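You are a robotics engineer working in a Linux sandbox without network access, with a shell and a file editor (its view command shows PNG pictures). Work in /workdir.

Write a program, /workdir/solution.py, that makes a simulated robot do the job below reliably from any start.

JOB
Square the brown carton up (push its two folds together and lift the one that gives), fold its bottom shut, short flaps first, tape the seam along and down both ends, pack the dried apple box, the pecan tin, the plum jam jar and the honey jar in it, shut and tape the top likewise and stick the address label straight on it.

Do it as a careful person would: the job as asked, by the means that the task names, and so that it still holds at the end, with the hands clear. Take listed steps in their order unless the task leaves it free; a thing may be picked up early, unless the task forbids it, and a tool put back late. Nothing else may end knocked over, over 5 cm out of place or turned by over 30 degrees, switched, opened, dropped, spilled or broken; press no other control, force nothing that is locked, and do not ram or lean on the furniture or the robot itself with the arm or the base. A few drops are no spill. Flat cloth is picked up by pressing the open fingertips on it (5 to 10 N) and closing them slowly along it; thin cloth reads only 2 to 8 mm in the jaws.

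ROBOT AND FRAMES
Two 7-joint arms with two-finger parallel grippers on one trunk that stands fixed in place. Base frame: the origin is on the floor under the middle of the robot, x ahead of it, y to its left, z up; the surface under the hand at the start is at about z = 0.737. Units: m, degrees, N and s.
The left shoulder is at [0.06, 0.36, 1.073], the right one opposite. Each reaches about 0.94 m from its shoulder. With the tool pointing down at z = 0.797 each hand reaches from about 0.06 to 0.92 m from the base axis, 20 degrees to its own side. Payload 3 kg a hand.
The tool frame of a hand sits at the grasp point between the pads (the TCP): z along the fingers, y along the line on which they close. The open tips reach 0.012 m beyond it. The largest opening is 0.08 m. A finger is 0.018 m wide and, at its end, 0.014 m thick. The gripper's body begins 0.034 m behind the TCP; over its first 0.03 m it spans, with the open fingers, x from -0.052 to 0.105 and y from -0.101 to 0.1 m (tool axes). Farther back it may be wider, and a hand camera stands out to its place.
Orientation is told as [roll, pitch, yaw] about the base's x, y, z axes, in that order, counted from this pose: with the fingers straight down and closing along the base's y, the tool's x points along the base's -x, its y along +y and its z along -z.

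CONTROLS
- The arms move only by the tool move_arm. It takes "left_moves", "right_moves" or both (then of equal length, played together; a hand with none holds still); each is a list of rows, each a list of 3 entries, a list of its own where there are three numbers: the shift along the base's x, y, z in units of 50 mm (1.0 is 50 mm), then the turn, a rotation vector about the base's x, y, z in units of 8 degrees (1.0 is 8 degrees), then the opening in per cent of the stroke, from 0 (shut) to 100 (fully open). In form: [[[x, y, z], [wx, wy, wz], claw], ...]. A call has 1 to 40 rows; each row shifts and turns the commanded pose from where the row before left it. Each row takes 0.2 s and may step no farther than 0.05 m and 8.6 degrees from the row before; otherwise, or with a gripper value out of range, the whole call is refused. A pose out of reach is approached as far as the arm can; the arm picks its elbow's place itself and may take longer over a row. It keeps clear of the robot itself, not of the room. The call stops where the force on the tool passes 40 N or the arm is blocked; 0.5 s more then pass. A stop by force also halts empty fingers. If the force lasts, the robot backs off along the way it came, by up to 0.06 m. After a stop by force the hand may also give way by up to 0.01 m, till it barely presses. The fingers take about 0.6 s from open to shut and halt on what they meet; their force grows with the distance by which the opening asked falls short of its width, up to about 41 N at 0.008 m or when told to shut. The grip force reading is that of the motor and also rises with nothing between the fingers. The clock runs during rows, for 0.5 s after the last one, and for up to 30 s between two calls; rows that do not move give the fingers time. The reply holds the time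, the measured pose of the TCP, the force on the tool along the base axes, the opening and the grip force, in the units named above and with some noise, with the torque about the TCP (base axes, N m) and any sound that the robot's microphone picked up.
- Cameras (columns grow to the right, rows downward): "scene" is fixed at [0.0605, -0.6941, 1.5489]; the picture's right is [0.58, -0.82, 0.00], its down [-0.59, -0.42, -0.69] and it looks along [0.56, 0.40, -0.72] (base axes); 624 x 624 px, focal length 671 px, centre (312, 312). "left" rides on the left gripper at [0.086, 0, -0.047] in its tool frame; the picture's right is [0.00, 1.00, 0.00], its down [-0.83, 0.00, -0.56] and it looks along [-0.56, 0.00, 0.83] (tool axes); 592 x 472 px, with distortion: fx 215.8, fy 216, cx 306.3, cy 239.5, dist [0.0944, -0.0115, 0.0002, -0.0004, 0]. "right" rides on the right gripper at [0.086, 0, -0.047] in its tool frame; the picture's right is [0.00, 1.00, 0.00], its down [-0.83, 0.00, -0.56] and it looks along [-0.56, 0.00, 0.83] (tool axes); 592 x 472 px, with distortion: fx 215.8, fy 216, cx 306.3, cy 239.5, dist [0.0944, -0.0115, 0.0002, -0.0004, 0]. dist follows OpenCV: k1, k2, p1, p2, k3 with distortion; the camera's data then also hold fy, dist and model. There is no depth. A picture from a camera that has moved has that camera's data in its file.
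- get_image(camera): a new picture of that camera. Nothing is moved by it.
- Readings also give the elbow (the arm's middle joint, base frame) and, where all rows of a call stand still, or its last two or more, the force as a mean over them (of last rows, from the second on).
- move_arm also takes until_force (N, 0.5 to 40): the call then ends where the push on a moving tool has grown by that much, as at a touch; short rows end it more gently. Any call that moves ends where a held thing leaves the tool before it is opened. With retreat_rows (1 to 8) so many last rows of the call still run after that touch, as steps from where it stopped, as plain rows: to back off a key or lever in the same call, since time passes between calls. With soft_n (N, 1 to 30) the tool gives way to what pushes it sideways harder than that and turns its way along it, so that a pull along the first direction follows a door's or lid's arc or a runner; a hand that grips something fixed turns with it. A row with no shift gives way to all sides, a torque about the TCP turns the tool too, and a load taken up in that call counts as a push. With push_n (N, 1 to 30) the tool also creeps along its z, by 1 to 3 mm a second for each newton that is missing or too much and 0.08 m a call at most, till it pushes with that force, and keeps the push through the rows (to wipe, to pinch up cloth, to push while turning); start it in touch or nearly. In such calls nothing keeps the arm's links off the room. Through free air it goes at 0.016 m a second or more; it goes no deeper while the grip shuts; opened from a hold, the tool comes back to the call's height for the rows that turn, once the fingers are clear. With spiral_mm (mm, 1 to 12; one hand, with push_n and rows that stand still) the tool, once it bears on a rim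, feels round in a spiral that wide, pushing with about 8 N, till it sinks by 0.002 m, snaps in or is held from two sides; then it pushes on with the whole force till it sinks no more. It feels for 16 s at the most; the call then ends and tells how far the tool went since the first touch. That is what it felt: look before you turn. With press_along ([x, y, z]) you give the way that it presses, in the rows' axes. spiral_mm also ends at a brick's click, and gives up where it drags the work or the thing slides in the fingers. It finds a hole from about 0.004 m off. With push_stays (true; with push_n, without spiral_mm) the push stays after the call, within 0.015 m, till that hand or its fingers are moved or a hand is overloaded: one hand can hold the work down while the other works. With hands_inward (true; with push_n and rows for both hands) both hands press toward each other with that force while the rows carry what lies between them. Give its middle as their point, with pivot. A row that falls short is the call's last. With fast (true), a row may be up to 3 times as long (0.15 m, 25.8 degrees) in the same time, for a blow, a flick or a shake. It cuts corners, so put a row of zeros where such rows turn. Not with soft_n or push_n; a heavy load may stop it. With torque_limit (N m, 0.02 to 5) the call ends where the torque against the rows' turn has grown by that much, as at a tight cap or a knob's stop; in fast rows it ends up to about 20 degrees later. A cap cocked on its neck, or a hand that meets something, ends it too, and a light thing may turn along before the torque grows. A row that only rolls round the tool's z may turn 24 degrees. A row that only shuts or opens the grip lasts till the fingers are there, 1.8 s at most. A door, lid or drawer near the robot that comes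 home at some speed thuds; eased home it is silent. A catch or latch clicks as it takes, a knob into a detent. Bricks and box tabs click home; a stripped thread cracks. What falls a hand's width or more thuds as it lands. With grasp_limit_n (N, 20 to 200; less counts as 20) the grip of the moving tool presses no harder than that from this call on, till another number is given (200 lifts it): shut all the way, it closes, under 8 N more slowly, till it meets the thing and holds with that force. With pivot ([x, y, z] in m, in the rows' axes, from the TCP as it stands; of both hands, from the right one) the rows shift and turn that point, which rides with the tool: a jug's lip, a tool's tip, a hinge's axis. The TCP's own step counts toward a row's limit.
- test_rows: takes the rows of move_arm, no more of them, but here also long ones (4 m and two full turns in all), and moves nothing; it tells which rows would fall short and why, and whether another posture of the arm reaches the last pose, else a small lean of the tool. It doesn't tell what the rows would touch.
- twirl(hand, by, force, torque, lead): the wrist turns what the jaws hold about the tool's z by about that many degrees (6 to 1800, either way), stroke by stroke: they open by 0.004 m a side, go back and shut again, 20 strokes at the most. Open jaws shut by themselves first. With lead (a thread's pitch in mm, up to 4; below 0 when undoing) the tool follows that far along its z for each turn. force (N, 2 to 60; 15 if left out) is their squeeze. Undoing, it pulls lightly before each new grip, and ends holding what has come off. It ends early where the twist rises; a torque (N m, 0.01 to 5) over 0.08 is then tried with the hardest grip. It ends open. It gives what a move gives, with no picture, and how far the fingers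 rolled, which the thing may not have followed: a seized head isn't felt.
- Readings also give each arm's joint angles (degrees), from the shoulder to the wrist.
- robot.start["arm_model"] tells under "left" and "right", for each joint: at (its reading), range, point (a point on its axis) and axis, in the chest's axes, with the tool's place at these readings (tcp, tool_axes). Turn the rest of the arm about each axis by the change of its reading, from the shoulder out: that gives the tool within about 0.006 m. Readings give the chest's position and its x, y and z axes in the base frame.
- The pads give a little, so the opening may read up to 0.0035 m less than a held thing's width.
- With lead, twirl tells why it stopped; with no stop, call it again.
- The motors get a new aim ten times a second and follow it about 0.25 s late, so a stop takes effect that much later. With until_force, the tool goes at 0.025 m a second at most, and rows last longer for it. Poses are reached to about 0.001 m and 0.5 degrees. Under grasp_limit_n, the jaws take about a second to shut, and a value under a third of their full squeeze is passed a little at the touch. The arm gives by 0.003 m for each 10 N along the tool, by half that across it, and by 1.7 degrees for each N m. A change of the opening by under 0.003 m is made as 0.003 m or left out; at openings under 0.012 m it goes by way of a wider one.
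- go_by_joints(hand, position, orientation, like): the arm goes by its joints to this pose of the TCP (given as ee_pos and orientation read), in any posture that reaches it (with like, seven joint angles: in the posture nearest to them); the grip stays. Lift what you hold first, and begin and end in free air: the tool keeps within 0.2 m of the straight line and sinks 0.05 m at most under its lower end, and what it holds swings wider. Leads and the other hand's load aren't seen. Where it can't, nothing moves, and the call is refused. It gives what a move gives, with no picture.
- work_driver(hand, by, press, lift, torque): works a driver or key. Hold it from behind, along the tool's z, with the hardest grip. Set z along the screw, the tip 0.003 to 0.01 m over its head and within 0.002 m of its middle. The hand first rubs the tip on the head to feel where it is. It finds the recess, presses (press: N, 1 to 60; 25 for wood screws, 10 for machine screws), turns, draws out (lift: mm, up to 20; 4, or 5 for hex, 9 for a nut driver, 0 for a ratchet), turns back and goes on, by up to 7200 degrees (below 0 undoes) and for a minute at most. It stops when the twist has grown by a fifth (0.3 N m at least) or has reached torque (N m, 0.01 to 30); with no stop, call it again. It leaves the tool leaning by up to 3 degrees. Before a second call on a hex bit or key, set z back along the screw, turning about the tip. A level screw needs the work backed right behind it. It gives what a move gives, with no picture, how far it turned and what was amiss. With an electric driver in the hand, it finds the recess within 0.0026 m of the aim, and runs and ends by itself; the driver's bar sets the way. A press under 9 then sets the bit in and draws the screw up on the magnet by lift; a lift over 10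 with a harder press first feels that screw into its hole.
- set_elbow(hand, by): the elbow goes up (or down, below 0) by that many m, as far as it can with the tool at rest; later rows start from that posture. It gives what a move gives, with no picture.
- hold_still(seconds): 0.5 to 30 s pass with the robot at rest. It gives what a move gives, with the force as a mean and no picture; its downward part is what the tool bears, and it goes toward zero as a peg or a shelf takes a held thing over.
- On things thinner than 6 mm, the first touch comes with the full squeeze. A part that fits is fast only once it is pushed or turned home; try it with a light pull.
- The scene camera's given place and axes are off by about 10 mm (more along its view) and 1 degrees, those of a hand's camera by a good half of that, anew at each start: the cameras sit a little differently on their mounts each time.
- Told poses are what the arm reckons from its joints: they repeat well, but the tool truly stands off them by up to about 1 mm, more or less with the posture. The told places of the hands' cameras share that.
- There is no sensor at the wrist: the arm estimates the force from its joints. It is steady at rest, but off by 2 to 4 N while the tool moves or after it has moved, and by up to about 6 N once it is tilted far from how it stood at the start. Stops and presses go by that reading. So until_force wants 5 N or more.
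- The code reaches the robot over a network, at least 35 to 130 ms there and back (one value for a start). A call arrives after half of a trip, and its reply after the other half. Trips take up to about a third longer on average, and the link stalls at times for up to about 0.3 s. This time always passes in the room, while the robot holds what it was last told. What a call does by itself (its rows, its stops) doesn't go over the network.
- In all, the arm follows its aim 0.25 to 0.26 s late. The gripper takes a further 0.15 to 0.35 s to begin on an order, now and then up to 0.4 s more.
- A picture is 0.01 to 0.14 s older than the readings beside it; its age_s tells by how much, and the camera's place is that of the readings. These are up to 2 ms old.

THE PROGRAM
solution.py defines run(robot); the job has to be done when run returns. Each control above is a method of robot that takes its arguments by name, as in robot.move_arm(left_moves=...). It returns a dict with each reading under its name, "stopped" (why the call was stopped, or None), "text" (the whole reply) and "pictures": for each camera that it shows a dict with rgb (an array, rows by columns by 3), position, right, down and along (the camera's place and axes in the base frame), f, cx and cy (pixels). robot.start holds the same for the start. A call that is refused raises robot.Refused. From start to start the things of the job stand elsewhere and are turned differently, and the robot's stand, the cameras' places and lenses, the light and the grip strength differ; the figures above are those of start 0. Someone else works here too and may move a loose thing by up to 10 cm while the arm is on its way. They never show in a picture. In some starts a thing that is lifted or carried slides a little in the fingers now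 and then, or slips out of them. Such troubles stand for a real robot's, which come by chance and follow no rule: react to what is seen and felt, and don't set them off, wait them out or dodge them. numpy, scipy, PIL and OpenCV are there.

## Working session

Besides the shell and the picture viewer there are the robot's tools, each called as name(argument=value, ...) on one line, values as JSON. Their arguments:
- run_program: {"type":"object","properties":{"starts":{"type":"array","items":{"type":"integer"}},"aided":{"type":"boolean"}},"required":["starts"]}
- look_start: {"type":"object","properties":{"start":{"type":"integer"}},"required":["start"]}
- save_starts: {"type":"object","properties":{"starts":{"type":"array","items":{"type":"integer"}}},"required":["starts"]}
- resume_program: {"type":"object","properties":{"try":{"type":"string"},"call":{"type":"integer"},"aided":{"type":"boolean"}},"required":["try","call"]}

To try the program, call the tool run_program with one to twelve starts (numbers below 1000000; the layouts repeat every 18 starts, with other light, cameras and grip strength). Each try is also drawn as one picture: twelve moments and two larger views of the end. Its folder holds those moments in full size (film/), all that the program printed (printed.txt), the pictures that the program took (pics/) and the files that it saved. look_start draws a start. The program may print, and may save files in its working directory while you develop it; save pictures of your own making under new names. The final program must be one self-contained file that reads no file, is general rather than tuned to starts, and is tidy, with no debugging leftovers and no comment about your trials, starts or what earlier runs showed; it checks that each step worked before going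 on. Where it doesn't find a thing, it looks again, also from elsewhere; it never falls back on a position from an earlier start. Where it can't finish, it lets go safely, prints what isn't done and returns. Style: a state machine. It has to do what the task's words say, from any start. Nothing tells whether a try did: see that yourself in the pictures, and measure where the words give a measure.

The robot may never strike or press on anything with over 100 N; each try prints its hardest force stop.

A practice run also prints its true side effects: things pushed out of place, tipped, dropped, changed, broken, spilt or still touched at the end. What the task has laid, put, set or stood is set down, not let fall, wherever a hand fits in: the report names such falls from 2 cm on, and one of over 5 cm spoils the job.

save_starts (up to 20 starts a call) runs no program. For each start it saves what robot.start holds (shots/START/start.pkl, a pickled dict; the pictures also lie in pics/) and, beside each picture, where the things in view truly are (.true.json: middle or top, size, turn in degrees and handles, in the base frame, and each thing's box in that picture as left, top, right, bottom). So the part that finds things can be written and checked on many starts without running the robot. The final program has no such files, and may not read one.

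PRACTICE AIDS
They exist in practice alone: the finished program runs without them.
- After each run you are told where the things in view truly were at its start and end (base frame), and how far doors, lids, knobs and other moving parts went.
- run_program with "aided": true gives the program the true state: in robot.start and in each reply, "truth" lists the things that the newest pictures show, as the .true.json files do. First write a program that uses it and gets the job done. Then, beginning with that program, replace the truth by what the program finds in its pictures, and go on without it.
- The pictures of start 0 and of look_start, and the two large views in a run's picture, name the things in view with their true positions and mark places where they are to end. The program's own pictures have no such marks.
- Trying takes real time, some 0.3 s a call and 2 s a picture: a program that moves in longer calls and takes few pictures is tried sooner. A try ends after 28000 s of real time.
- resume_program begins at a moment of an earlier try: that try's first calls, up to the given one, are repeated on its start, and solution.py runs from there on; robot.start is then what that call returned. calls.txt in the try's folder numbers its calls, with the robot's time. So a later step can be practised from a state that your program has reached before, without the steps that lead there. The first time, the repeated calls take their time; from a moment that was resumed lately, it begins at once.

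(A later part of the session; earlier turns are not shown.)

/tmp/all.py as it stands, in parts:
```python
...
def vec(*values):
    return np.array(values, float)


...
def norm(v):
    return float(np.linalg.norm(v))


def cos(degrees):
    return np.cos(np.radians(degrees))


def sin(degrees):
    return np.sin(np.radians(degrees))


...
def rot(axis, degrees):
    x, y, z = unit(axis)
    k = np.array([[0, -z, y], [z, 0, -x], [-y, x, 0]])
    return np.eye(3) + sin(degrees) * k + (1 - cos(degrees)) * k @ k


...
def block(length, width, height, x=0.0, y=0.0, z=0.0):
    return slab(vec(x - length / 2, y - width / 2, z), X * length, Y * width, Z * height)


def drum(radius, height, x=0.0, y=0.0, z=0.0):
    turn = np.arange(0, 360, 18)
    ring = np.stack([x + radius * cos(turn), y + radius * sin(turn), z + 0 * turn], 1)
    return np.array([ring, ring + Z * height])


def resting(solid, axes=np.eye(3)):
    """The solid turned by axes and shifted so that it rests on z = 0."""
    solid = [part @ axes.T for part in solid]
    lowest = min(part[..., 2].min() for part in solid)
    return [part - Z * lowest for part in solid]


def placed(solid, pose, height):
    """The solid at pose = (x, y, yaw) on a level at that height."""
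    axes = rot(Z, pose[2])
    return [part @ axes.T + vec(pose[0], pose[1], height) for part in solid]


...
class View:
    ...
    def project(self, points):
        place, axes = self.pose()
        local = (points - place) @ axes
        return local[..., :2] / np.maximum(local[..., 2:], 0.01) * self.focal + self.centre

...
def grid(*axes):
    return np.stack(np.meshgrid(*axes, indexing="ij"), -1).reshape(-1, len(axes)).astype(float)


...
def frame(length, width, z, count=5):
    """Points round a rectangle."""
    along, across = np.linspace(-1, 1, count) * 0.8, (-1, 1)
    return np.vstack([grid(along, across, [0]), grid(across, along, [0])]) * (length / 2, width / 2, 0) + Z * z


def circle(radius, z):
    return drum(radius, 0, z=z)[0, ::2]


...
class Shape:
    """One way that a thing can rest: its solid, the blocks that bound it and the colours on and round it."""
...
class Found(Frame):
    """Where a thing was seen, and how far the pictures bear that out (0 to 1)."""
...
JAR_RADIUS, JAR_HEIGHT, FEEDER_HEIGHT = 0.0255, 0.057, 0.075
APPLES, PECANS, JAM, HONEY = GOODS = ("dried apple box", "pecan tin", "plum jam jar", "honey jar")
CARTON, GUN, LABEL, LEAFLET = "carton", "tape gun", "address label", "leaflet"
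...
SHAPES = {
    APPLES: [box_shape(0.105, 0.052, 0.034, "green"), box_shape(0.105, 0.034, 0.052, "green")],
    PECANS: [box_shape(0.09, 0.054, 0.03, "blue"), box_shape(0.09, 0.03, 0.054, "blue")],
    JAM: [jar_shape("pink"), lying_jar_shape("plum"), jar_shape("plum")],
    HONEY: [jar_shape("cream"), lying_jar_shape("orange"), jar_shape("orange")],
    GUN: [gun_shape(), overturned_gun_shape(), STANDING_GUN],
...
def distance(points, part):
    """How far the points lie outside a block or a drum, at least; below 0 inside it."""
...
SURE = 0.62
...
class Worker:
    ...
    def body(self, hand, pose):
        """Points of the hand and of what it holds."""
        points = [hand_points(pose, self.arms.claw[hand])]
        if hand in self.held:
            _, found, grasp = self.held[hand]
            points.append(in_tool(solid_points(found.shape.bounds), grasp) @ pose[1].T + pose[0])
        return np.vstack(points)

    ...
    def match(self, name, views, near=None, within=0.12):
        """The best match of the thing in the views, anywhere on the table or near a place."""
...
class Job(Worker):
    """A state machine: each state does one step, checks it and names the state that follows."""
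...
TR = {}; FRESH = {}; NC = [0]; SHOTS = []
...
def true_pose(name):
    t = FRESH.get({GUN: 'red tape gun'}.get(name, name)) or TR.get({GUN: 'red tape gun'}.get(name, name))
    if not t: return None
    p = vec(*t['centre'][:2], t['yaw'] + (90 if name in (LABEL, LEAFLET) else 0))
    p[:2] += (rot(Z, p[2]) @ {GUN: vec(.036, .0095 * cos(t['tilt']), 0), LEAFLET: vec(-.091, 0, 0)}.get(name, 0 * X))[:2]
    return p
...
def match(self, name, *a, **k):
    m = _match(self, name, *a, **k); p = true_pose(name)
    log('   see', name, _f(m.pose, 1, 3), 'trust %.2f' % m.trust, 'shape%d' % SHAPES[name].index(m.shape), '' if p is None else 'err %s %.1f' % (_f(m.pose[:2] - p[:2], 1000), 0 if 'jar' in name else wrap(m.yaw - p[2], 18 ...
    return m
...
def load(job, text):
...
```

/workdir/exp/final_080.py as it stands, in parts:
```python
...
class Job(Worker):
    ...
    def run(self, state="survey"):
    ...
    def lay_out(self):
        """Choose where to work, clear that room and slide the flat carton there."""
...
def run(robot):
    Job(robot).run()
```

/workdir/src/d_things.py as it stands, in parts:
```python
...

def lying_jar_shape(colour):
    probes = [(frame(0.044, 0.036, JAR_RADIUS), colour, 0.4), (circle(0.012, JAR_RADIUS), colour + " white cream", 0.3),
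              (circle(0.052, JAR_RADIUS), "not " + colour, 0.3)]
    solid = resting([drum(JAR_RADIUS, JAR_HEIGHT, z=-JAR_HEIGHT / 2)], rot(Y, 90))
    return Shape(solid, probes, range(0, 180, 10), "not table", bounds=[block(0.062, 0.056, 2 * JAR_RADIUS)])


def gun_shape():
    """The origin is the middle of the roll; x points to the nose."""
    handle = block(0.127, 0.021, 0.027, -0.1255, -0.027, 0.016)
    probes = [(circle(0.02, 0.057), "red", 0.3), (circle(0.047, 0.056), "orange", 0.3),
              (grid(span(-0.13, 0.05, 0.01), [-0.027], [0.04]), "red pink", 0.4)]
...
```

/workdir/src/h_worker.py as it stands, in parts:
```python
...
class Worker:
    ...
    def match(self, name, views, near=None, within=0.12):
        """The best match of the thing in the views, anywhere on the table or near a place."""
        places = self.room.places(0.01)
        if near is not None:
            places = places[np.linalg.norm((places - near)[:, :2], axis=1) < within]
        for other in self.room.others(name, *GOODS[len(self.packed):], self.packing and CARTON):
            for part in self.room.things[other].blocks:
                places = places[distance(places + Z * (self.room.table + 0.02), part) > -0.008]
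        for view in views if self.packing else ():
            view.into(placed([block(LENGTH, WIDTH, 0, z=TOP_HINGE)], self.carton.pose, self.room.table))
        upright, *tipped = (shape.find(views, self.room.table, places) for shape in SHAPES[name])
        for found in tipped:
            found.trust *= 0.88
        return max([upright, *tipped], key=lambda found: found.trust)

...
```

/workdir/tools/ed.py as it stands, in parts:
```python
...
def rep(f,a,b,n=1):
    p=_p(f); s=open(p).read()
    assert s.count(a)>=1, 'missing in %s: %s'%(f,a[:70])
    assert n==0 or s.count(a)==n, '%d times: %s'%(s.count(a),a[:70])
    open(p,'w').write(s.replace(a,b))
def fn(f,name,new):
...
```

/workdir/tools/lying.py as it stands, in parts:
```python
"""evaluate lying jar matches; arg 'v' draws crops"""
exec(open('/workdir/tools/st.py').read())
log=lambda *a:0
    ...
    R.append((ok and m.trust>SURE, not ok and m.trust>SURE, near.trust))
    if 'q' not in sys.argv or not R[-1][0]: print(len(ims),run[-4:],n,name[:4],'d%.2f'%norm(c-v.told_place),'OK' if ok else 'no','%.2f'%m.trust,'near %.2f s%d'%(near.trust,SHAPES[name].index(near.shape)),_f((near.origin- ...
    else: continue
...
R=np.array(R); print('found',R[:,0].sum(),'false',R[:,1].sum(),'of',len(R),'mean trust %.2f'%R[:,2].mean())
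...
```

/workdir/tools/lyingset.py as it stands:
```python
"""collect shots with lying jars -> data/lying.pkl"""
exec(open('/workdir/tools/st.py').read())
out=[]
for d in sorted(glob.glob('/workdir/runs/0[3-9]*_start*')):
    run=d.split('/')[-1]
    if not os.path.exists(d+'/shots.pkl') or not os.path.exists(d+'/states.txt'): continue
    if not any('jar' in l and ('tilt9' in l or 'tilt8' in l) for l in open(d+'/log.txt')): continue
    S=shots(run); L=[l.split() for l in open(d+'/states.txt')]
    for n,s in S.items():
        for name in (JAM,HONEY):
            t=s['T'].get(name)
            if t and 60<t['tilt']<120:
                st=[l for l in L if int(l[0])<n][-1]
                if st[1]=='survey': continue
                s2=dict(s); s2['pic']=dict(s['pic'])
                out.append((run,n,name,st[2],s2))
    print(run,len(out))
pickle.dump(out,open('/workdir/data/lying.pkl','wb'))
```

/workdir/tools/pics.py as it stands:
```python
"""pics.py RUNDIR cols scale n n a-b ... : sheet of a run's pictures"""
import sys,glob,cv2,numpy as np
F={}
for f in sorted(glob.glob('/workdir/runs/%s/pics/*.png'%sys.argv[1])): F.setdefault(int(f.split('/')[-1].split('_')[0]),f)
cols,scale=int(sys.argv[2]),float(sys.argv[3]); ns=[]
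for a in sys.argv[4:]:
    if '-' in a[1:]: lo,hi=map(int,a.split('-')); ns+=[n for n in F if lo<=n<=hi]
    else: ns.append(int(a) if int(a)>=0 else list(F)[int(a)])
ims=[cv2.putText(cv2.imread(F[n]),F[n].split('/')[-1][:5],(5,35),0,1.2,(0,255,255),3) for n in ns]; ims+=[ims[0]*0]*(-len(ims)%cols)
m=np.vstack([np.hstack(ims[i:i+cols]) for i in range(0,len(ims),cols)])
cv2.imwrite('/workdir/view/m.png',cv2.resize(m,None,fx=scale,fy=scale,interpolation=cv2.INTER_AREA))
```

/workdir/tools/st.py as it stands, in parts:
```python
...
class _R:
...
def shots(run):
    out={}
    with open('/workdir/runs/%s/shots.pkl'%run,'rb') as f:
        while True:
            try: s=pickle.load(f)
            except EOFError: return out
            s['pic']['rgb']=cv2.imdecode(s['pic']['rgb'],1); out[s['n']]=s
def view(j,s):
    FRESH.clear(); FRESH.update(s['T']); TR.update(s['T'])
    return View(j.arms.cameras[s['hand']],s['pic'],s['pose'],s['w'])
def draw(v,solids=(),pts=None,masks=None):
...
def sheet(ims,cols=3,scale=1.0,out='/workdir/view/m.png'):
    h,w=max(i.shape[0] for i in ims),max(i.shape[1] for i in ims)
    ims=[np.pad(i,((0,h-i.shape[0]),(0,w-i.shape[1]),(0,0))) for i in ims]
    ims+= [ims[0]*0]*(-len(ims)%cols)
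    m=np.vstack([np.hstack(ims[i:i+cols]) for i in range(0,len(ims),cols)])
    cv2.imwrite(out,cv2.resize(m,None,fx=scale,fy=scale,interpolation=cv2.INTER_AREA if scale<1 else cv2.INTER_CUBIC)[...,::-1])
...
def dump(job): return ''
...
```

run_program(starts=[1100,1101,1102,1103,1104,1105,1106,1107], aided=true)

```text
start 1100: the program ran to its end; ended at 125 s after 58 calls; force stops 0; side effects: none; picture: runs/083_start1100/film.png
truly, at the start (base frame, m): brown carton middle [0.654, -0.03, 0.743], turned -98.0 degrees; dried apple box middle [0.476, 0.25, 0.759], turned -70.0 degrees; brown carton inside top [0.61, -0.024, 0.83], turned -98.0 degrees; pecan tin middle [0.639, 0.345, 0.757], turned -26.0 degrees; plum jam jar middle [0.6, 0.172, 0.77], turned 115.0 degrees; honey jar middle [0.462, 0.143, 0.77], turned -80.0 degrees; address label middle [0.701, 0.204, 0.817], turned -95.0 degrees; brown carton back wall middle [0.631, -0.198, 0.753], turned to 178.0 degrees (shut 90.0, open 0.0); brown carton back top flap middle [0.724, -0.211, 0.753], turned to 0.0 degrees (shut 90.0, open 0.0); brown carton back bottom flap middle [0.538, -0.186, 0.753], turned to 0.0 degrees (shut 90.0, open 0.0); brown carton front top flap middle [0.747, -0.043, 0.743], turned to 0.0 degrees (shut 90.0, open 0.0); brown carton left wall middle [0.659, 0.005, 0.75], turned to 2.0 degrees (shut 90.0, open 0.0); brown carton front bottom flap middle [0.561, -0.017, 0.743], turned to 0.0 degrees (shut 90.0, open 0.0); brown carton left top flap middle [0.748, -0.008, 0.75], turned to 0.0 degrees (shut 90.0, open 0.0); leaflet middle [0.925, -0.123, 0.874], turned -102.0 degrees; brown carton left bottom flap middle [0.57, 0.017, 0.75], turned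 to 0.0 degrees (shut 90.0, open 0.0)
truly, at the end (base frame, m): brown carton middle [0.654, -0.03, 0.743], turned -98.0 degrees; dried apple box middle [0.476, 0.25, 0.759], turned -70.0 degrees; brown carton inside top [0.61, -0.024, 0.83], turned -98.0 degrees; pecan tin middle [0.639, 0.345, 0.757], turned -26.0 degrees; plum jam jar middle [0.6, 0.172, 0.77], turned 115.0 degrees; honey jar middle [0.463, 0.074, 0.767], turned 69.0 degrees; address label middle [0.701, 0.204, 0.817], turned -95.0 degrees
truly, parts that move: brown carton back wall turns from 90 (shut) to 0 (open) degrees: 178 at the start, 178 to 178 on the way, 178 at the end; brown carton back top flap turns from 90 (shut) to 0 (open) degrees: 0 at the start, 0 to 0 on the way, 0 at the end; brown carton back bottom flap turns from 90 (shut) to 0 (open) degrees: 0 at the start, 0 to 0 on the way, 0 at the end; brown carton front top flap turns from 90 (shut) to 0 (open) degrees: 0 at the start, 0 to 0 on the way, 0 at the end; brown carton left wall turns from 90 (shut) to 0 (open) degrees: 2 at the start, 2 to 2 on the way, 2 at the end; brown carton front bottom flap turns from 90 (shut) to 0 (open) degrees: 0 at the start, 0 to 0 on the way, 0 at the end; brown carton left top flap turns from 90 (shut) to 0 (open) degrees: 0 at the start, 0 to 0 on the way, 0 at the end; brown carton left bottom flap turns from 90 (shut) to 0 (open) degrees: 0 at the start, 0 to 0 on the way, 0 at the end

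start 1101: the program ran to its end; ended at 181 s after 79 calls; force stops 0; side effects: none; picture: runs/083_start1101/film.png
truly, at the start (base frame, m): brown carton middle [0.637, -0.069, 0.743], turned -83.0 degrees; dried apple box middle [0.531, 0.323, 0.758], turned 49.0 degrees; brown carton inside top [0.593, -0.075, 0.83], turned -83.0 degrees; pecan tin middle [0.662, 0.188, 0.756], turned 19.0 degrees; plum jam jar middle [0.628, 0.27, 0.77], turned 92.0 degrees; honey jar middle [0.555, 0.163, 0.77], turned 120.0 degrees; address label middle [0.788, 0.193, 0.817], turned -109.0 degrees; brown carton left bottom flap middle [0.543, -0.046, 0.75], turned to 0.0 degrees (shut 90.0, open 0.0); brown carton front bottom flap middle [0.544, -0.081, 0.743], turned to 0.0 degrees (shut 90.0, open 0.0); brown carton back bottom flap middle [0.565, -0.25, 0.753], turned to 0.0 degrees (shut 90.0, open 0.0); brown carton left wall middle [0.633, -0.035, 0.75], turned to 2.0 degrees (shut 90.0, open 0.0); label feeder middle [0.812, 0.184, 0.779], turned -109.0 degrees; brown carton back wall middle [0.658, -0.238, 0.753], turned to 178.0 degrees (shut 90.0, open 0.0); brown carton right bottom flap middle [0.574, -0.284, 0.746], turned to -0.0 degrees (shut 90.0, open 0.0); brown carton right wall middle [0.663, -0.273, 0.746], turned to 2.0 degrees (shut 90.0, open 0.0); brown carton left top flap middle [0.722, -0.023, 0.75], turned to 0.0 degrees (shut 90.0, open 0.0)
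truly, at the end (base frame, m): brown carton middle [0.637, -0.069, 0.743], turned -83.0 degrees; dried apple box middle [0.531, 0.323, 0.758], turned 49.0 degrees; brown carton inside top [0.593, -0.075, 0.83], turned -83.0 degrees; pecan tin middle [0.662, 0.188, 0.756], turned 19.0 degrees; plum jam jar middle [0.648, 0.33, 0.767], turned 154.0 degrees; honey jar middle [0.567, 0.186, 0.767], turned -161.0 degrees; address label middle [0.788, 0.193, 0.817], turned -109.0 degrees
truly, parts that move: brown carton left bottom flap turns from 90 (shut) to 0 (open) degrees: 0 at the start, 0 to 0 on the way, 0 at the end; brown carton front bottom flap turns from 90 (shut) to 0 (open) degrees: 0 at the start, 0 to 0 on the way, 0 at the end; brown carton back bottom flap turns from 90 (shut) to 0 (open) degrees: 0 at the start, 0 to 0 on the way, 0 at the end; brown carton left wall turns from 90 (shut) to 0 (open) degrees: 2 at the start, 2 to 2 on the way, 2 at the end; brown carton back wall turns from 90 (shut) to 0 (open) degrees: 178 at the start, 178 to 178 on the way, 178 at the end; brown carton right bottom flap turns from 90 (shut) to 0 (open) degrees: -0 at the start, -0 to -0 on the way, -0 at the end; brown carton right wall turns from 90 (shut) to 0 (open) degrees: 2 at the start, 2 to 2 on the way, 2 at the end; brown carton left top flap turns from 90 (shut) to 0 (open) degrees: 0 at the start, 0 to 0 on the way, 0 at the end

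start 1102: the program ran to its end; ended at 122 s after 58 calls; force stops 0; side effects: none; picture: runs/083_start1102/film.png
truly, at the start (base frame, m): brown carton middle [0.693, -0.065, 0.734], turned -73.0 degrees; dried apple box middle [0.564, 0.147, 0.75], turned -101.0 degrees; brown carton inside top [0.651, -0.078, 0.821], turned -73.0 degrees; pecan tin middle [0.559, 0.279, 0.748], turned -96.0 degrees; plum jam jar middle [0.5, 0.03, 0.761], turned -50.0 degrees; honey jar middle [0.708, 0.142, 0.761], turned 117.0 degrees; address label middle [0.712, 0.281, 0.808], turned -99.0 degrees; brown carton back bottom flap middle [0.653, -0.255, 0.744], turned to 0.0 degrees (shut 90.0, open 0.0); brown carton front bottom flap middle [0.604, -0.092, 0.734], turned to 0.0 degrees (shut 90.0, open 0.0); brown carton left bottom flap middle [0.597, -0.058, 0.741], turned to 0.0 degrees (shut 90.0, open 0.0); label feeder middle [0.737, 0.276, 0.77], turned -99.0 degrees; brown carton right bottom flap middle [0.667, -0.287, 0.737], turned to -0.0 degrees (shut 90.0, open 0.0); brown carton back wall middle [0.743, -0.228, 0.744], turned to 178.0 degrees (shut 90.0, open 0.0); brown carton left wall middle [0.683, -0.031, 0.741], turned to 2.0 degrees (shut 90.0, open 0.0); brown carton right wall middle [0.753, -0.261, 0.737], turned to 2.0 degrees (shut 90.0, open 0.0)
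truly, at the end (base frame, m): brown carton middle [0.693, -0.065, 0.734], turned -73.0 degrees; dried apple box middle [0.564, 0.147, 0.75], turned -101.0 degrees; brown carton inside top [0.651, -0.078, 0.821], turned -73.0 degrees; pecan tin middle [0.559, 0.279, 0.748], turned -96.0 degrees; plum jam jar middle [0.588, -0.329, 0.758], turned 39.0 degrees; honey jar middle [0.857, 0.422, 0.758], turned -123.0 degrees; address label middle [0.712, 0.281, 0.808], turned -99.0 degrees
truly, parts that move: brown carton back bottom flap turns from 90 (shut) to 0 (open) degrees: 0 at the start, 0 to 0 on the way, 0 at the end; brown carton front bottom flap turns from 90 (shut) to 0 (open) degrees: 0 at the start, 0 to 0 on the way, 0 at the end; brown carton left bottom flap turns from 90 (shut) to 0 (open) degrees: 0 at the start, 0 to 0 on the way, 0 at the end; brown carton right bottom flap turns from 90 (shut) to 0 (open) degrees: -0 at the start, -0 to -0 on the way, -0 at the end; brown carton back wall turns from 90 (shut) to 0 (open) degrees: 178 at the start, 178 to 178 on the way, 178 at the end; brown carton left wall turns from 90 (shut) to 0 (open) degrees: 2 at the start, 2 to 2 on the way, 2 at the end; brown carton right wall turns from 90 (shut) to 0 (open) degrees: 2 at the start, 2 to 2 on the way, 2 at the end; brown carton left top flap turns from 90 (shut) to 0 (open) degrees: 0 at the start, 0 to 0 on the way, 0 at the end

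start 1103: the program ran to its end; ended at 107 s after 47 calls; force stops 0; side effects: none; picture: runs/083_start1103/film.png
truly, at the start (base frame, m): brown carton middle [0.622, -0.127, 0.741], turned -90.0 degrees; dried apple box middle [0.473, 0.182, 0.756], turned -56.0 degrees; brown carton inside top [0.578, -0.126, 0.828], turned -90.0 degrees; pecan tin middle [0.586, 0.22, 0.754], turned -176.0 degrees; plum jam jar middle [0.572, 0.139, 0.768], turned -98.0 degrees; honey jar middle [0.476, 0.031, 0.768], turned -84.0 degrees; address label middle [0.713, 0.138, 0.814], turned -90.0 degrees; brown carton back bottom flap middle [0.527, -0.296, 0.751], turned to 0.0 degrees (shut 90.0, open 0.0); brown carton back wall middle [0.621, -0.297, 0.751], turned to 178.0 degrees (shut 90.0, open 0.0); brown carton right bottom flap middle [0.531, -0.331, 0.744], turned to -0.0 degrees (shut 90.0, open 0.0); brown carton right wall middle [0.621, -0.332, 0.744], turned to 2.0 degrees (shut 90.0, open 0.0); brown carton front bottom flap middle [0.528, -0.126, 0.741], turned to 0.0 degrees (shut 90.0, open 0.0); brown carton back top flap middle [0.715, -0.297, 0.751], turned to 0.0 degrees (shut 90.0, open 0.0); brown carton left bottom flap middle [0.532, -0.091, 0.748], turned to 0.0 degrees (shut 90.0, open 0.0); brown carton right top flap middle [0.711, -0.332, 0.744], turned to -0.0 degrees (shut 90.0, open 0.0); brown carton left wall middle [0.622, -0.092, 0.748], turned to 2.0 degrees (shut 90.0, open 0.0)
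truly, at the end (base frame, m): brown carton middle [0.622, -0.127, 0.741], turned -90.0 degrees; dried apple box middle [0.473, 0.182, 0.756], turned -56.0 degrees; brown carton inside top [0.578, -0.126, 0.828], turned -90.0 degrees; pecan tin middle [0.586, 0.22, 0.754], turned -176.0 degrees; plum jam jar middle [0.572, 0.139, 0.768], turned -98.0 degrees; honey jar middle [0.718, 0.274, 0.765], turned 33.0 degrees; address label middle [0.713, 0.138, 0.814], turned -90.0 degrees; red tape gun middle [0.629, -0.543, 0.768], turned 10.0 degrees
truly, parts that move: brown carton back bottom flap turns from 90 (shut) to 0 (open) degrees: 0 at the start, 0 to 0 on the way, 0 at the end; brown carton back wall turns from 90 (shut) to 0 (open) degrees: 178 at the start, 178 to 178 on the way, 178 at the end; brown carton right bottom flap turns from 90 (shut) to 0 (open) degrees: -0 at the start, -0 to -0 on the way, -0 at the end; brown carton right wall turns from 90 (shut) to 0 (open) degrees: 2 at the start, 2 to 2 on the way, 2 at the end; brown carton front bottom flap turns from 90 (shut) to 0 (open) degrees: 0 at the start, 0 to 0 on the way, 0 at the end; brown carton back top flap turns from 90 (shut) to 0 (open) degrees: 0 at the start, 0 to 0 on the way, 0 at the end; brown carton left bottom flap turns from 90 (shut) to 0 (open) degrees: 0 at the start, 0 to 0 on the way, 0 at the end; brown carton right top flap turns from 90 (shut) to 0 (open) degrees: -0 at the start, -0 to -0 on the way, -0 at the end

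start 1104: the program ran to its end; ended at 118 s after 54 calls; force stops 0; side effects: none; picture: runs/083_start1104/film.png
truly, at the start (base frame, m): brown carton middle [0.454, -0.181, 0.746], turned -70.0 degrees; dried apple box middle [0.344, 0.191, 0.762], turned -89.0 degrees; brown carton inside top [0.412, -0.197, 0.833], turned -70.0 degrees; pecan tin middle [0.448, 0.237, 0.76], turned -69.0 degrees; plum jam jar middle [0.493, 0.058, 0.773], turned -89.0 degrees; honey jar middle [0.394, 0.026, 0.773], turned -93.0 degrees; address label middle [0.597, 0.122, 0.82], turned -79.0 degrees; label feeder middle [0.623, 0.127, 0.782], turned -79.0 degrees; brown carton back top flap middle [0.601, -0.308, 0.756], turned to 0.0 degrees (shut 90.0, open 0.0); brown carton back wall middle [0.513, -0.341, 0.756], turned to 178.0 degrees (shut 90.0, open 0.0); brown carton front top flap middle [0.542, -0.149, 0.746], turned to 0.0 degrees (shut 90.0, open 0.0); brown carton left top flap middle [0.526, -0.117, 0.753], turned to 0.0 degrees (shut 90.0, open 0.0); brown carton left wall middle [0.442, -0.148, 0.753], turned to 2.0 degrees (shut 90.0, open 0.0); brown carton back bottom flap middle [0.425, -0.373, 0.756], turned to 0.0 degrees (shut 90.0, open 0.0); brown carton front bottom flap middle [0.366, -0.214, 0.746], turned to 0.0 degrees (shut 90.0, open 0.0); brown carton left bottom flap middle [0.357, -0.179, 0.753], turned to 0.0 degrees (shut 90.0, open 0.0)
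truly, at the end (base frame, m): brown carton middle [0.454, -0.181, 0.746], turned -70.0 degrees; dried apple box middle [0.344, 0.191, 0.762], turned -89.0 degrees; brown carton inside top [0.412, -0.197, 0.833], turned -70.0 degrees; pecan tin middle [0.448, 0.237, 0.76], turned -69.0 degrees; plum jam jar middle [0.493, 0.058, 0.773], turned -89.0 degrees; honey jar middle [0.639, -0.136, 0.77], turned -159.0 degrees; address label middle [0.597, 0.122, 0.82], turned -79.0 degrees; red tape gun middle [0.602, -0.577, 0.774], turned 22.0 degrees; brown carton right bottom flap middle [0.44, -0.405, 0.749], turned to -0.0 degrees (shut 90.0, open 0.0); brown carton back bottom flap middle [0.425, -0.373, 0.756], turned to 0.0 degrees (shut 90.0, open 0.0)
truly, parts that move: brown carton back top flap turns from 90 (shut) to 0 (open) degrees: 0 at the start, 0 to 0 on the way, 0 at the end; brown carton back wall turns from 90 (shut) to 0 (open) degrees: 178 at the start, 178 to 178 on the way, 178 at the end; brown carton front top flap turns from 90 (shut) to 0 (open) degrees: 0 at the start, 0 to 0 on the way, 0 at the end; brown carton left top flap turns from 90 (shut) to 0 (open) degrees: 0 at the start, 0 to 0 on the way, 0 at the end; brown carton left wall turns from 90 (shut) to 0 (open) degrees: 2 at the start, 2 to 2 on the way, 2 at the end; brown carton back bottom flap turns from 90 (shut) to 0 (open) degrees: 0 at the start, 0 to 0 on the way, 0 at the end; brown carton front bottom flap turns from 90 (shut) to 0 (open) degrees: 0 at the start, 0 to 0 on the way, 0 at the end; brown carton left bottom flap turns from 90 (shut) to 0 (open) degrees: 0 at the start, 0 to 0 on the way, 0 at the end

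start 1105: the program ran to its end; ended at 171 s after 76 calls; force stops 0; side effects: none; picture: runs/083_start1105/film.png
truly, at the start (base frame, m): brown carton middle [0.65, -0.17, 0.737], turned -122.0 degrees; dried apple box middle [0.461, 0.055, 0.752], turned -97.0 degrees; brown carton inside top [0.612, -0.146, 0.824], turned -122.0 degrees; pecan tin middle [0.513, 0.206, 0.75], turned 119.0 degrees; plum jam jar middle [0.414, 0.244, 0.764], turned 98.0 degrees; honey jar middle [0.452, -0.094, 0.764], turned -88.0 degrees; address label middle [0.697, 0.105, 0.811], turned -69.0 degrees; brown carton back bottom flap middle [0.481, -0.265, 0.747], turned to 0.0 degrees (shut 90.0, open 0.0); brown carton back wall middle [0.561, -0.314, 0.747], turned to 178.0 degrees (shut 90.0, open 0.0); brown carton front bottom flap middle [0.571, -0.12, 0.737], turned to 0.0 degrees (shut 90.0, open 0.0); brown carton right bottom flap middle [0.466, -0.297, 0.74], turned to -0.0 degrees (shut 90.0, open 0.0); brown carton left bottom flap middle [0.592, -0.093, 0.744], turned to 0.0 degrees (shut 90.0, open 0.0); label feeder middle [0.722, 0.114, 0.773], turned -69.0 degrees; brown carton right wall middle [0.542, -0.344, 0.74], turned to 2.0 degrees (shut 90.0, open 0.0); brown carton left wall middle [0.669, -0.14, 0.744], turned to 2.0 degrees (shut 90.0, open 0.0); brown carton back top flap middle [0.641, -0.364, 0.747], turned to 0.0 degrees (shut 90.0, open 0.0)
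truly, at the end (base frame, m): brown carton middle [0.65, -0.17, 0.737], turned -122.0 degrees; dried apple box middle [0.461, 0.055, 0.752], turned -97.0 degrees; brown carton inside top [0.612, -0.146, 0.824], turned -122.0 degrees; honey jar middle [0.434, -0.101, 0.761], turned -20.0 degrees; red tape gun middle [0.637, -0.544, 0.764], turned 23.0 degrees
truly, parts that move: brown carton back bottom flap turns from 90 (shut) to 0 (open) degrees: 0 at the start, 0 to 0 on the way, 0 at the end; brown carton back wall turns from 90 (shut) to 0 (open) degrees: 178 at the start, 178 to 178 on the way, 178 at the end; brown carton front bottom flap turns from 90 (shut) to 0 (open) degrees: 0 at the start, 0 to 0 on the way, 0 at the end; brown carton right bottom flap turns from 90 (shut) to 0 (open) degrees: -0 at the start, -0 to -0 on the way, -0 at the end; brown carton left bottom flap turns from 90 (shut) to 0 (open) degrees: 0 at the start, 0 to 0 on the way, 0 at the end; brown carton right wall turns from 90 (shut) to 0 (open) degrees: 2 at the start, 2 to 2 on the way, 2 at the end; brown carton left wall turns from 90 (shut) to 0 (open) degrees: 2 at the start, 2 to 2 on the way, 2 at the end; brown carton back top flap turns from 90 (shut) to 0 (open) degrees: 0 at the start, 0 to 0 on the way, 0 at the end

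start 1106: the program ran to its end; ended at 133 s after 58 calls; force stops 0; side effects: none; picture: runs/083_start1106/film.png
truly, at the start (base frame, m): brown carton middle [0.581, -0.105, 0.734], turned -85.0 degrees; dried apple box middle [0.516, 0.069, 0.749], turned -172.0 degrees; brown carton inside top [0.536, -0.11, 0.821], turned -85.0 degrees; pecan tin middle [0.562, 0.171, 0.747], turned -90.0 degrees; plum jam jar middle [0.567, 0.27, 0.761], turned -176.0 degrees; honey jar middle [0.41, 0.239, 0.761], turned 2.0 degrees; address label middle [0.645, 0.167, 0.808], turned -85.0 degrees; brown carton back wall middle [0.597, -0.275, 0.744], turned to 178.0 degrees (shut 90.0, open 0.0); brown carton back bottom flap middle [0.504, -0.283, 0.744], turned to 0.0 degrees (shut 90.0, open 0.0); brown carton right wall middle [0.6, -0.31, 0.737], turned to 2.0 degrees (shut 90.0, open 0.0); brown carton back top flap middle [0.69, -0.266, 0.744], turned to 0.0 degrees (shut 90.0, open 0.0); brown carton left wall middle [0.578, -0.07, 0.741], turned to 2.0 degrees (shut 90.0, open 0.0); brown carton front bottom flap middle [0.487, -0.114, 0.734], turned to 0.0 degrees (shut 90.0, open 0.0); brown carton right bottom flap middle [0.511, -0.318, 0.737], turned to -0.0 degrees (shut 90.0, open 0.0); brown carton left bottom flap middle [0.488, -0.079, 0.741], turned to 0.0 degrees (shut 90.0, open 0.0); brown carton front top flap middle [0.674, -0.097, 0.734], turned to 0.0 degrees (shut 90.0, open 0.0)
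truly, at the end (base frame, m): brown carton middle [0.581, -0.105, 0.734], turned -85.0 degrees; dried apple box middle [0.516, 0.069, 0.749], turned -172.0 degrees; brown carton inside top [0.536, -0.11, 0.821], turned -85.0 degrees; pecan tin middle [0.562, 0.171, 0.747], turned -90.0 degrees; plum jam jar middle [0.567, 0.27, 0.761], turned -176.0 degrees; honey jar middle [0.458, 0.305, 0.758], turned -161.0 degrees; address label middle [0.645, 0.167, 0.808], turned -85.0 degrees; strainer hopper middle [0.586, 0.633, 0.768], turned -85.0 degrees; red tape gun middle [0.629, -0.519, 0.761], turned 15.0 degrees
truly, parts that move: brown carton back wall turns from 90 (shut) to 0 (open) degrees: 178 at the start, 178 to 178 on the way, 178 at the end; brown carton back bottom flap turns from 90 (shut) to 0 (open) degrees: 0 at the start, 0 to 0 on the way, 0 at the end; brown carton right wall turns from 90 (shut) to 0 (open) degrees: 2 at the start, 2 to 2 on the way, 2 at the end; brown carton back top flap turns from 90 (shut) to 0 (open) degrees: 0 at the start, 0 to 0 on the way, 0 at the end; brown carton left wall turns from 90 (shut) to 0 (open) degrees: 2 at the start, 2 to 2 on the way, 2 at the end; brown carton front bottom flap turns from 90 (shut) to 0 (open) degrees: 0 at the start, 0 to 0 on the way, 0 at the end; brown carton right bottom flap turns from 90 (shut) to 0 (open) degrees: -0 at the start, -0 to -0 on the way, -0 at the end; brown carton left bottom flap turns from 90 (shut) to 0 (open) degrees: 0 at the start, 0 to 0 on the way, 0 at the end

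start 1107: the program ran to its end; ended at 190 s after 83 calls; force stops 0; side effects: none; picture: runs/083_start1107/film.png
truly, at the start (base frame, m): brown carton middle [0.593, -0.285, 0.744], turned -94.0 degrees; dried apple box middle [0.54, 0.137, 0.759], turned -176.0 degrees; brown carton inside top [0.548, -0.282, 0.831], turned -94.0 degrees; pecan tin middle [0.601, 0.01, 0.757], turned 22.0 degrees; plum jam jar middle [0.474, -0.06, 0.771], turned -155.0 degrees; honey jar middle [0.611, -0.112, 0.771], turned -3.0 degrees; address label middle [0.721, 0.023, 0.817], turned -77.0 degrees; brown carton back bottom flap middle [0.487, -0.448, 0.754], turned to 0.0 degrees (shut 90.0, open 0.0); brown carton back wall middle [0.581, -0.455, 0.754], turned to 178.0 degrees (shut 90.0, open 0.0); brown carton front bottom flap middle [0.499, -0.279, 0.744], turned to 0.0 degrees (shut 90.0, open 0.0); brown carton left bottom flap middle [0.505, -0.244, 0.751], turned to 0.0 degrees (shut 90.0, open 0.0); brown carton back top flap middle [0.674, -0.461, 0.754], turned to 0.0 degrees (shut 90.0, open 0.0); brown carton left wall middle [0.595, -0.25, 0.751], turned to 2.0 degrees (shut 90.0, open 0.0); label feeder middle [0.746, 0.028, 0.78], turned -77.0 degrees; red tape gun middle [0.528, -0.686, 0.771], turned 8.0 degrees; brown carton front top flap middle [0.686, -0.292, 0.744], turned to 0.0 degrees (shut 90.0, open 0.0)
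truly, at the end (base frame, m): brown carton middle [0.593, -0.285, 0.744], turned -94.0 degrees; dried apple box middle [0.54, 0.137, 0.759], turned -176.0 degrees; brown carton inside top [0.548, -0.282, 0.831], turned -94.0 degrees; pecan tin middle [0.601, 0.01, 0.757], turned 22.0 degrees; plum jam jar middle [0.488, -0.067, 0.768], turned -132.0 degrees; honey jar middle [0.479, 0.05, 0.768], turned 72.0 degrees; address label middle [0.721, 0.023, 0.817], turned -77.0 degrees; red tape gun middle [0.528, -0.686, 0.771], turned 8.0 degrees; brown carton right bottom flap middle [0.488, -0.484, 0.747], turned to -0.0 degrees (shut 90.0, open 0.0); brown carton back bottom flap middle [0.487, -0.448, 0.754], turned to 0.0 degrees (shut 90.0, open 0.0); brown carton back wall middle [0.581, -0.455, 0.754], turned to 178.0 degrees (shut 90.0, open 0.0)
truly, parts that move: brown carton back bottom flap turns from 90 (shut) to 0 (open) degrees: 0 at the start, 0 to 0 on the way, 0 at the end; brown carton back wall turns from 90 (shut) to 0 (open) degrees: 178 at the start, 178 to 178 on the way, 178 at the end; brown carton front bottom flap turns from 90 (shut) to 0 (open) degrees: 0 at the start, 0 to 0 on the way, 0 at the end; brown carton left bottom flap turns from 90 (shut) to 0 (open) degrees: 0 at the start, 0 to 0 on the way, 0 at the end; brown carton back top flap turns from 90 (shut) to 0 (open) degrees: 0 at the start, 0 to 0 on the way, 0 at the end; brown carton left wall turns from 90 (shut) to 0 (open) degrees: 2 at the start, 2 to 2 on the way, 2 at the end; brown carton front top flap turns from 90 (shut) to 0 (open) degrees: 0 at the start, 0 to 0 on the way, 0 at the end; brown carton left top flap turns from 90 (shut) to 0 (open) degrees: 0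 at the start, 0 to 0 on the way, 0 at the end
```

```bash
cd /workdir
python3 - <<'E'
s=open('/workdir/tools/lyingset.py').read()
s=s.replace("if not any('jar' in l","if run[:3]!='083' and not any('jar' in l").replace("if st[1]=='survey': continue","if st[1]=='survey': st=L[1]").replace("0[3-9]*","0[7-9]*")
open('/workdir/tools/lyingset.py','w').write(s)
s=open('/workdir/tools/lying.py').read()
s=s.replace("if 'q' not in sys.argv or not R[-1][0]: print(","if 'n' in sys.argv:\n        if n%2 or run[:3]!='083': continue\n    elif 'q' not in sys.argv or not R[-1][0]: print(")
open('/workdir/tools/lying.py','w').write(s)
E
python3 tools/lyingset.py | tr '\n' ' '; python3 tools/lying.py n
```

```text
079_start1082 83 082_start2007 104 083_start1100 112 083_start1101 133 083_start1102 138 083_start1103 142 083_start1104 150 083_start1105 171 083_start1106 179 083_start1107 204 found 71.0 false 7.0 of 101 mean trust 0.72
```

View /workdir/view/m.png

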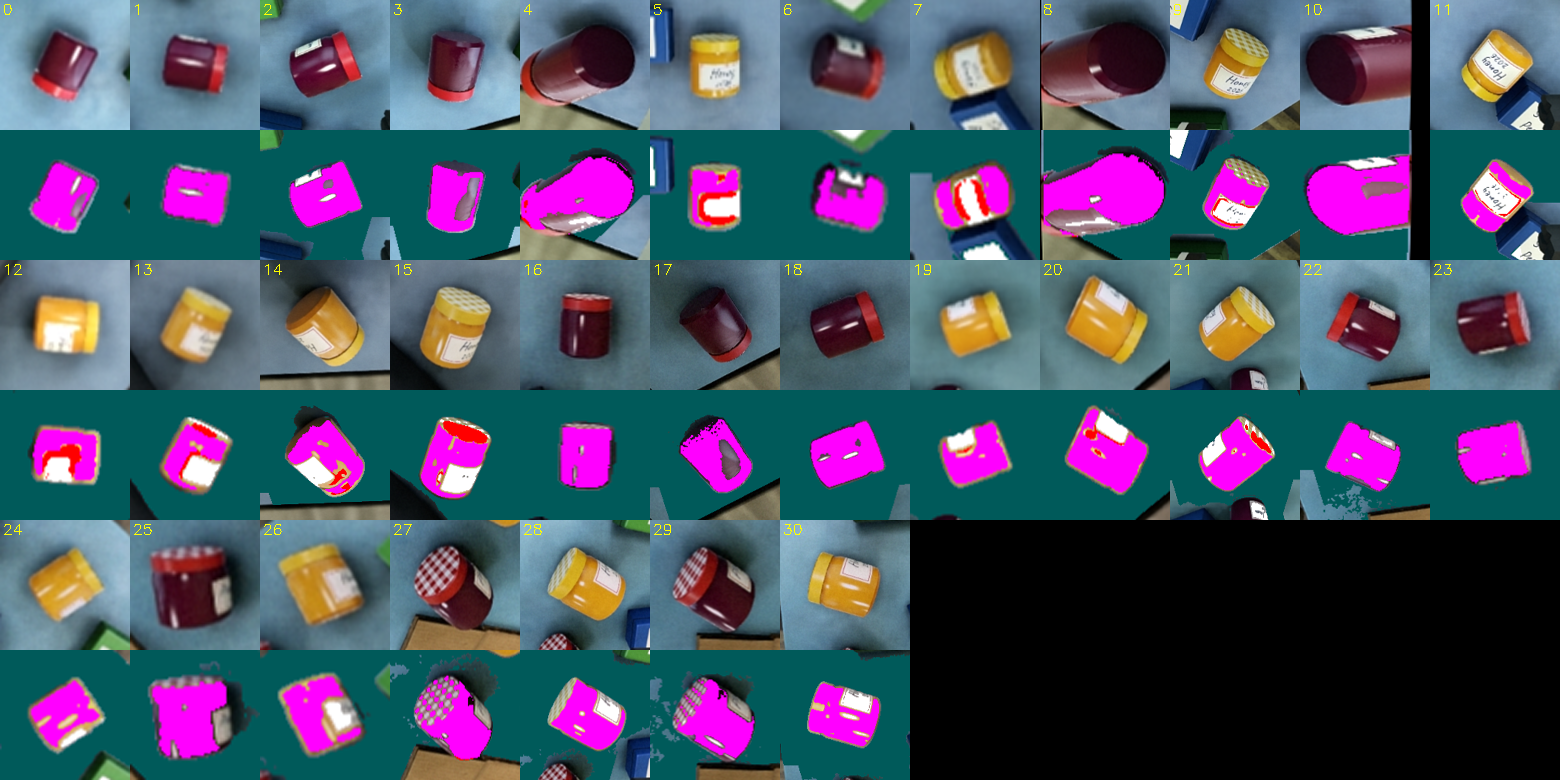

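```bash
cd /workdir && cat tools/ed.py; cat > tools/jarset.py <<'E'
"""collect ordinary shots (jars upright or absent) -> data/jars.pkl"""
exec(open('/workdir/tools/st.py').read())
import re
out=[]; rng=np.random.default_rng(0)
for d in sorted(glob.glob('/workdir/runs/078_start*')+glob.glob('/workdir/runs/079_start*')+glob.glob('/workdir/runs/08[12]_start*')):
    run=d.split('/')[-1]; S=shots(run); L=[l.split() for l in open(d+'/states.txt')]; used={}; T={}
    for l in open(d+'/log.txt'):
        if re.match(r'#\d+ pic',l): n=int(l.split()[0][1:])
        for name in (JAM,HONEY):
            if l.startswith('   see '+name): used.setdefault(n,set()).add(name)
    for n,s in S.items():
        T.update(s['T']); st=[l for l in L if int(l[0])<n][-1]
        if st[1]=='survey': st=L[1]
        if st[1] in ('fold_top_short','fold_top_long','tape_top','label','press_label'): continue
        for name in (JAM,HONEY):
            if name in T and (name in used.get(n,()) or rng.random()<.1): out.append((run,n,name,st[2],s,dict(T),name in used.get(n,())))
print(len(out),sum(o[-1] for o in out))
pickle.dump(out,open('/workdir/data/jars.pkl','wb'))
E
cat > tools/jars.py <<'E'
exec(open('/workdir/tools/st.py').read())
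log=lambda *a:0
D=pickle.load(open('/workdir/data/jars.pkl','rb')); F=[]; G=0; W=[]; ims=[]
for run,n,name,st,s,T,used in D:
    j=Job(_R()); load(j,st); v=view(j,s); t=T[name]; c=vec(*t['centre']); TR.update(T)
    if name in j.packed: continue
    for g in GOODS:
        if g in T and g in j.room.things and g!=name and g not in j.packed: j.room.things[g]=Found(SHAPES[g][0],true_pose(g),j.room.table,1)
    m=j.match(name,[v]); k=SHAPES[name].index(m.shape); e=norm((m.origin-c)[:2])
    row=(round(m.trust,2),run[2:3]+run[-4:],n,name[:4],k,int(e*1000),int(used))
    if e>.03: F.append(row)
    elif (k>0)!=(t['tilt']>45): W.append(row)
    else: G+=m.trust>SURE; continue
    if m.trust>.58:
        h=int(.08*216/norm(m.origin-v.told_place)); ims.append(cv2.putText(cv2.resize(cv2.getRectSubPix(draw(v,[placed(m.shape.solid,m.pose,j.room.table)]),(2*h,2*h),tuple(v.project(m.origin+Z*.025))),(130,130)),'%s %.2f'%(name[0],m.trust),(2,14),0,.5,(255,255,0),1))
print('good',G); print('elsewhere',*sorted(F)[::-1][:9]); print('wrong shape',*sorted(W)[::-1][:9])
if ims: sheet(ims,10)
E
python3 tools/jarset.py; time python3 tools/jars.py
```

```text
"""usage: from ed import *; rep(file, old, new); fn(file, name, newtext) replaces a def/class block"""
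import re,glob
def _p(f): return glob.glob('/workdir/src/%s_*.py'%f)[0] if len(f)==1 else f
def rep(f,a,b,n=1):
    p=_p(f); s=open(p).read()
    assert s.count(a)>=1, 'missing in %s: %s'%(f,a[:70])
    assert n==0 or s.count(a)==n, '%d times: %s'%(s.count(a),a[:70])
    open(p,'w').write(s.replace(a,b))
def fn(f,name,new):
    p=_p(f); L=open(p).read().split('\n')
    idx=[i for i,l in enumerate(L) if re.match(r'( {4})?(def|class) %s\b'%name,l)]
    assert len(idx)==1,(name,idx)
    i=idx[0]; ind=len(L[i])-len(L[i].lstrip()); j=i+1
    while j<len(L) and (not L[j].strip() or len(L[j])-len(L[j].lstrip())>ind): j+=1
    if new.strip():
        while not L[j-1].strip(): j-=1
        L[i:j]=new.strip('\n').split('\n')
    else: L[i:j]=[]
    open(p,'w').write('\n'.join(L))
790 477
good 580
elsewhere (np.float64(0.67), '81097', 84, 'plum', 1, 935, 0) (np.float64(0.67), '81089', 234, 'hone', 1, 782, 0) (np.float64(0.65), '81095', 8, 'plum', 1, 619, 0) (np.float64(0.65), '81084', 254, 'plum', 1, 942, 0) (np.float64(0.64), '81095', 245, 'hone', 2, 891, 0) (np.float64(0.63), '91086', 155, 'plum', 1, 870, 0) (np.float64(0.63), '81097', 245, 'hone', 1, 851, 0) (np.float64(0.62), '91094', 235, 'hone', 2, 715, 0) (np.float64(0.62), '91086', 296, 'hone', 2, 840, 0)
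wrong shape (np.float64(0.74), '81087', 18, 'plum', 1, 6, 1) (np.float64(0.72), '12004', 3, 'hone', 1, 6, 0) (np.float64(0.69), '81080', 311, 'plum', 1, 7, 0) (np.float64(0.68), '91086', 3, 'hone', 1, 6, 0) (np.float64(0.67), '81083', 262, 'hone', 1, 8, 0) (np.float64(0.63), '91085', 6, 'plum', 1, 6, 0) (np.float64(0.58), '81095', 401, 'hone', 1, 7, 0) (np.float64(0.57), '91081', 236, 'plum', 1, 9, 0) (np.float64(0.56), '91085', 290, 'plum', 1, 9, 0)
real	2m49.297s
user	2m48.929s
sys	0m2.775s
```

```bash
cd /workdir && cp -r src exp/src_080 && cd tools && python3 - <<'E'
from ed import *
fn('d','lying_jar_shape','''
def lying_jar_shape(colour):
    """x points to the lid; the jar's label may hide the colour of its body."""
    def back(*along):
        return np.vstack([grid(along, [sin(a) * JAR_RADIUS], [(1 + cos(a)) * JAR_RADIUS]) for a in range(-40, 41, 20)])

    probes = [(back(0.011, 0.017, 0.024), colour, 0.3), (back(-0.02, -0.011, -0.002), colour + " paper cream", 0.15),
              (frame(0.05, 0.044, JAR_RADIUS), "not table", 0.26), (circle(0.052, JAR_RADIUS), "not " + colour, 0.29)]
    solid = resting([drum(JAR_RADIUS, JAR_HEIGHT, z=-JAR_HEIGHT / 2)], rot(Y, 90))
    return Shape(solid, probes, range(0, 360, 10), "not table", bounds=[block(0.062, 0.056, 2 * JAR_RADIUS)])
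''')
rep('h','''                places = places[distance(places + Z * (self.room.table + 0.02), part) > -0.008]
''','''                gaps = distance(places + Z * (self.room.table + 0.02), part)
                places = places[gaps > (0.02 if other == GUN else -0.008)]
''')
E
cd ..; (python3 tools/lying.py q > /tmp/l.txt; cp view/m.png view/l.png) & python3 tools/jars.py | sed 's/np.float64//g'; wait; cat /tmp/l.txt
```

```text
good 582
elsewhere ((0.62), '91092', 249, 'hone', 1, 536, 0) ((0.6), '91092', 296, 'hone', 1, 608, 0) ((0.59), '91086', 98, 'plum', 0, 37, 0) ((0.59), '91082', 277, 'hone', 1, 185, 0) ((0.59), '81095', 420, 'hone', 0, 546, 0) ((0.59), '81088', 257, 'hone', 1, 378, 0) ((0.59), '81087', 243, 'plum', 2, 817, 0) ((0.58), '91096', 343, 'hone', 1, 790, 0) ((0.58), '81097', 93, 'hone', 1, 857, 0)
wrong shape ((0.75), '81087', 18, 'plum', 1, 7, 1) ((0.69), '91085', 6, 'plum', 1, 6, 0) ((0.65), '91081', 236, 'plum', 1, 8, 0) ((0.64), '81097', 245, 'hone', 1, 1, 0) ((0.6), '81083', 16, 'plum', 1, 9, 0) ((0.58), '91082', 123, 'hone', 0, 4, 0) ((0.55), '91086', 3, 'hone', 1, 6, 0) ((0.47), '91081', 324, 'hone', 1, 1, 0) ((0.47), '81087', 39, 'plum', 1, 1, 1)
0 1082 207 hone d0.52 no 0.61 near 0.61 s2 2,-19 yaw -18
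1 1082 263 hone d0.17 OK 0.55 near 0.55 s1 -2,-3 yaw 1
2 1082 304 hone d0.42 no 0.54 near 0.54 s2 2,-3 yaw -18
3 1082 317 hone d0.35 no 0.58 near 0.58 s2 3,-1 yaw -18
4 1082 323 hone d0.25 no 0.54 near 0.54 s1 8,-10 yaw 6
5 1101 50 plum d0.28 no 0.63 near 0.63 s1 -9,-11 yaw 76
6 1101 64 plum d0.26 no 0.57 near 0.57 s0 -2,-5 yaw -65
7 1101 75 plum d0.24 OK 0.58 near 0.58 s1 1,4 yaw -9
8 1102 41 plum d0.17 OK 0.54 near 0.54 s1 -2,-2 yaw 21
9 1103 40 hone d0.35 no 0.59 near 0.59 s0 -1,-5 yaw 57
10 1103 44 hone d0.17 no 0.45 near 0.45 s2 -2,-22 yaw 57
11 1107 75 hone d0.35 no 0.64 near 0.64 s2 3,-3 yaw 18
12 1107 77 hone d0.40 no 0.62 near 0.62 s2 -1,-5 yaw 18
found 88.0 false 3.0 of 101 mean trust 0.77
```

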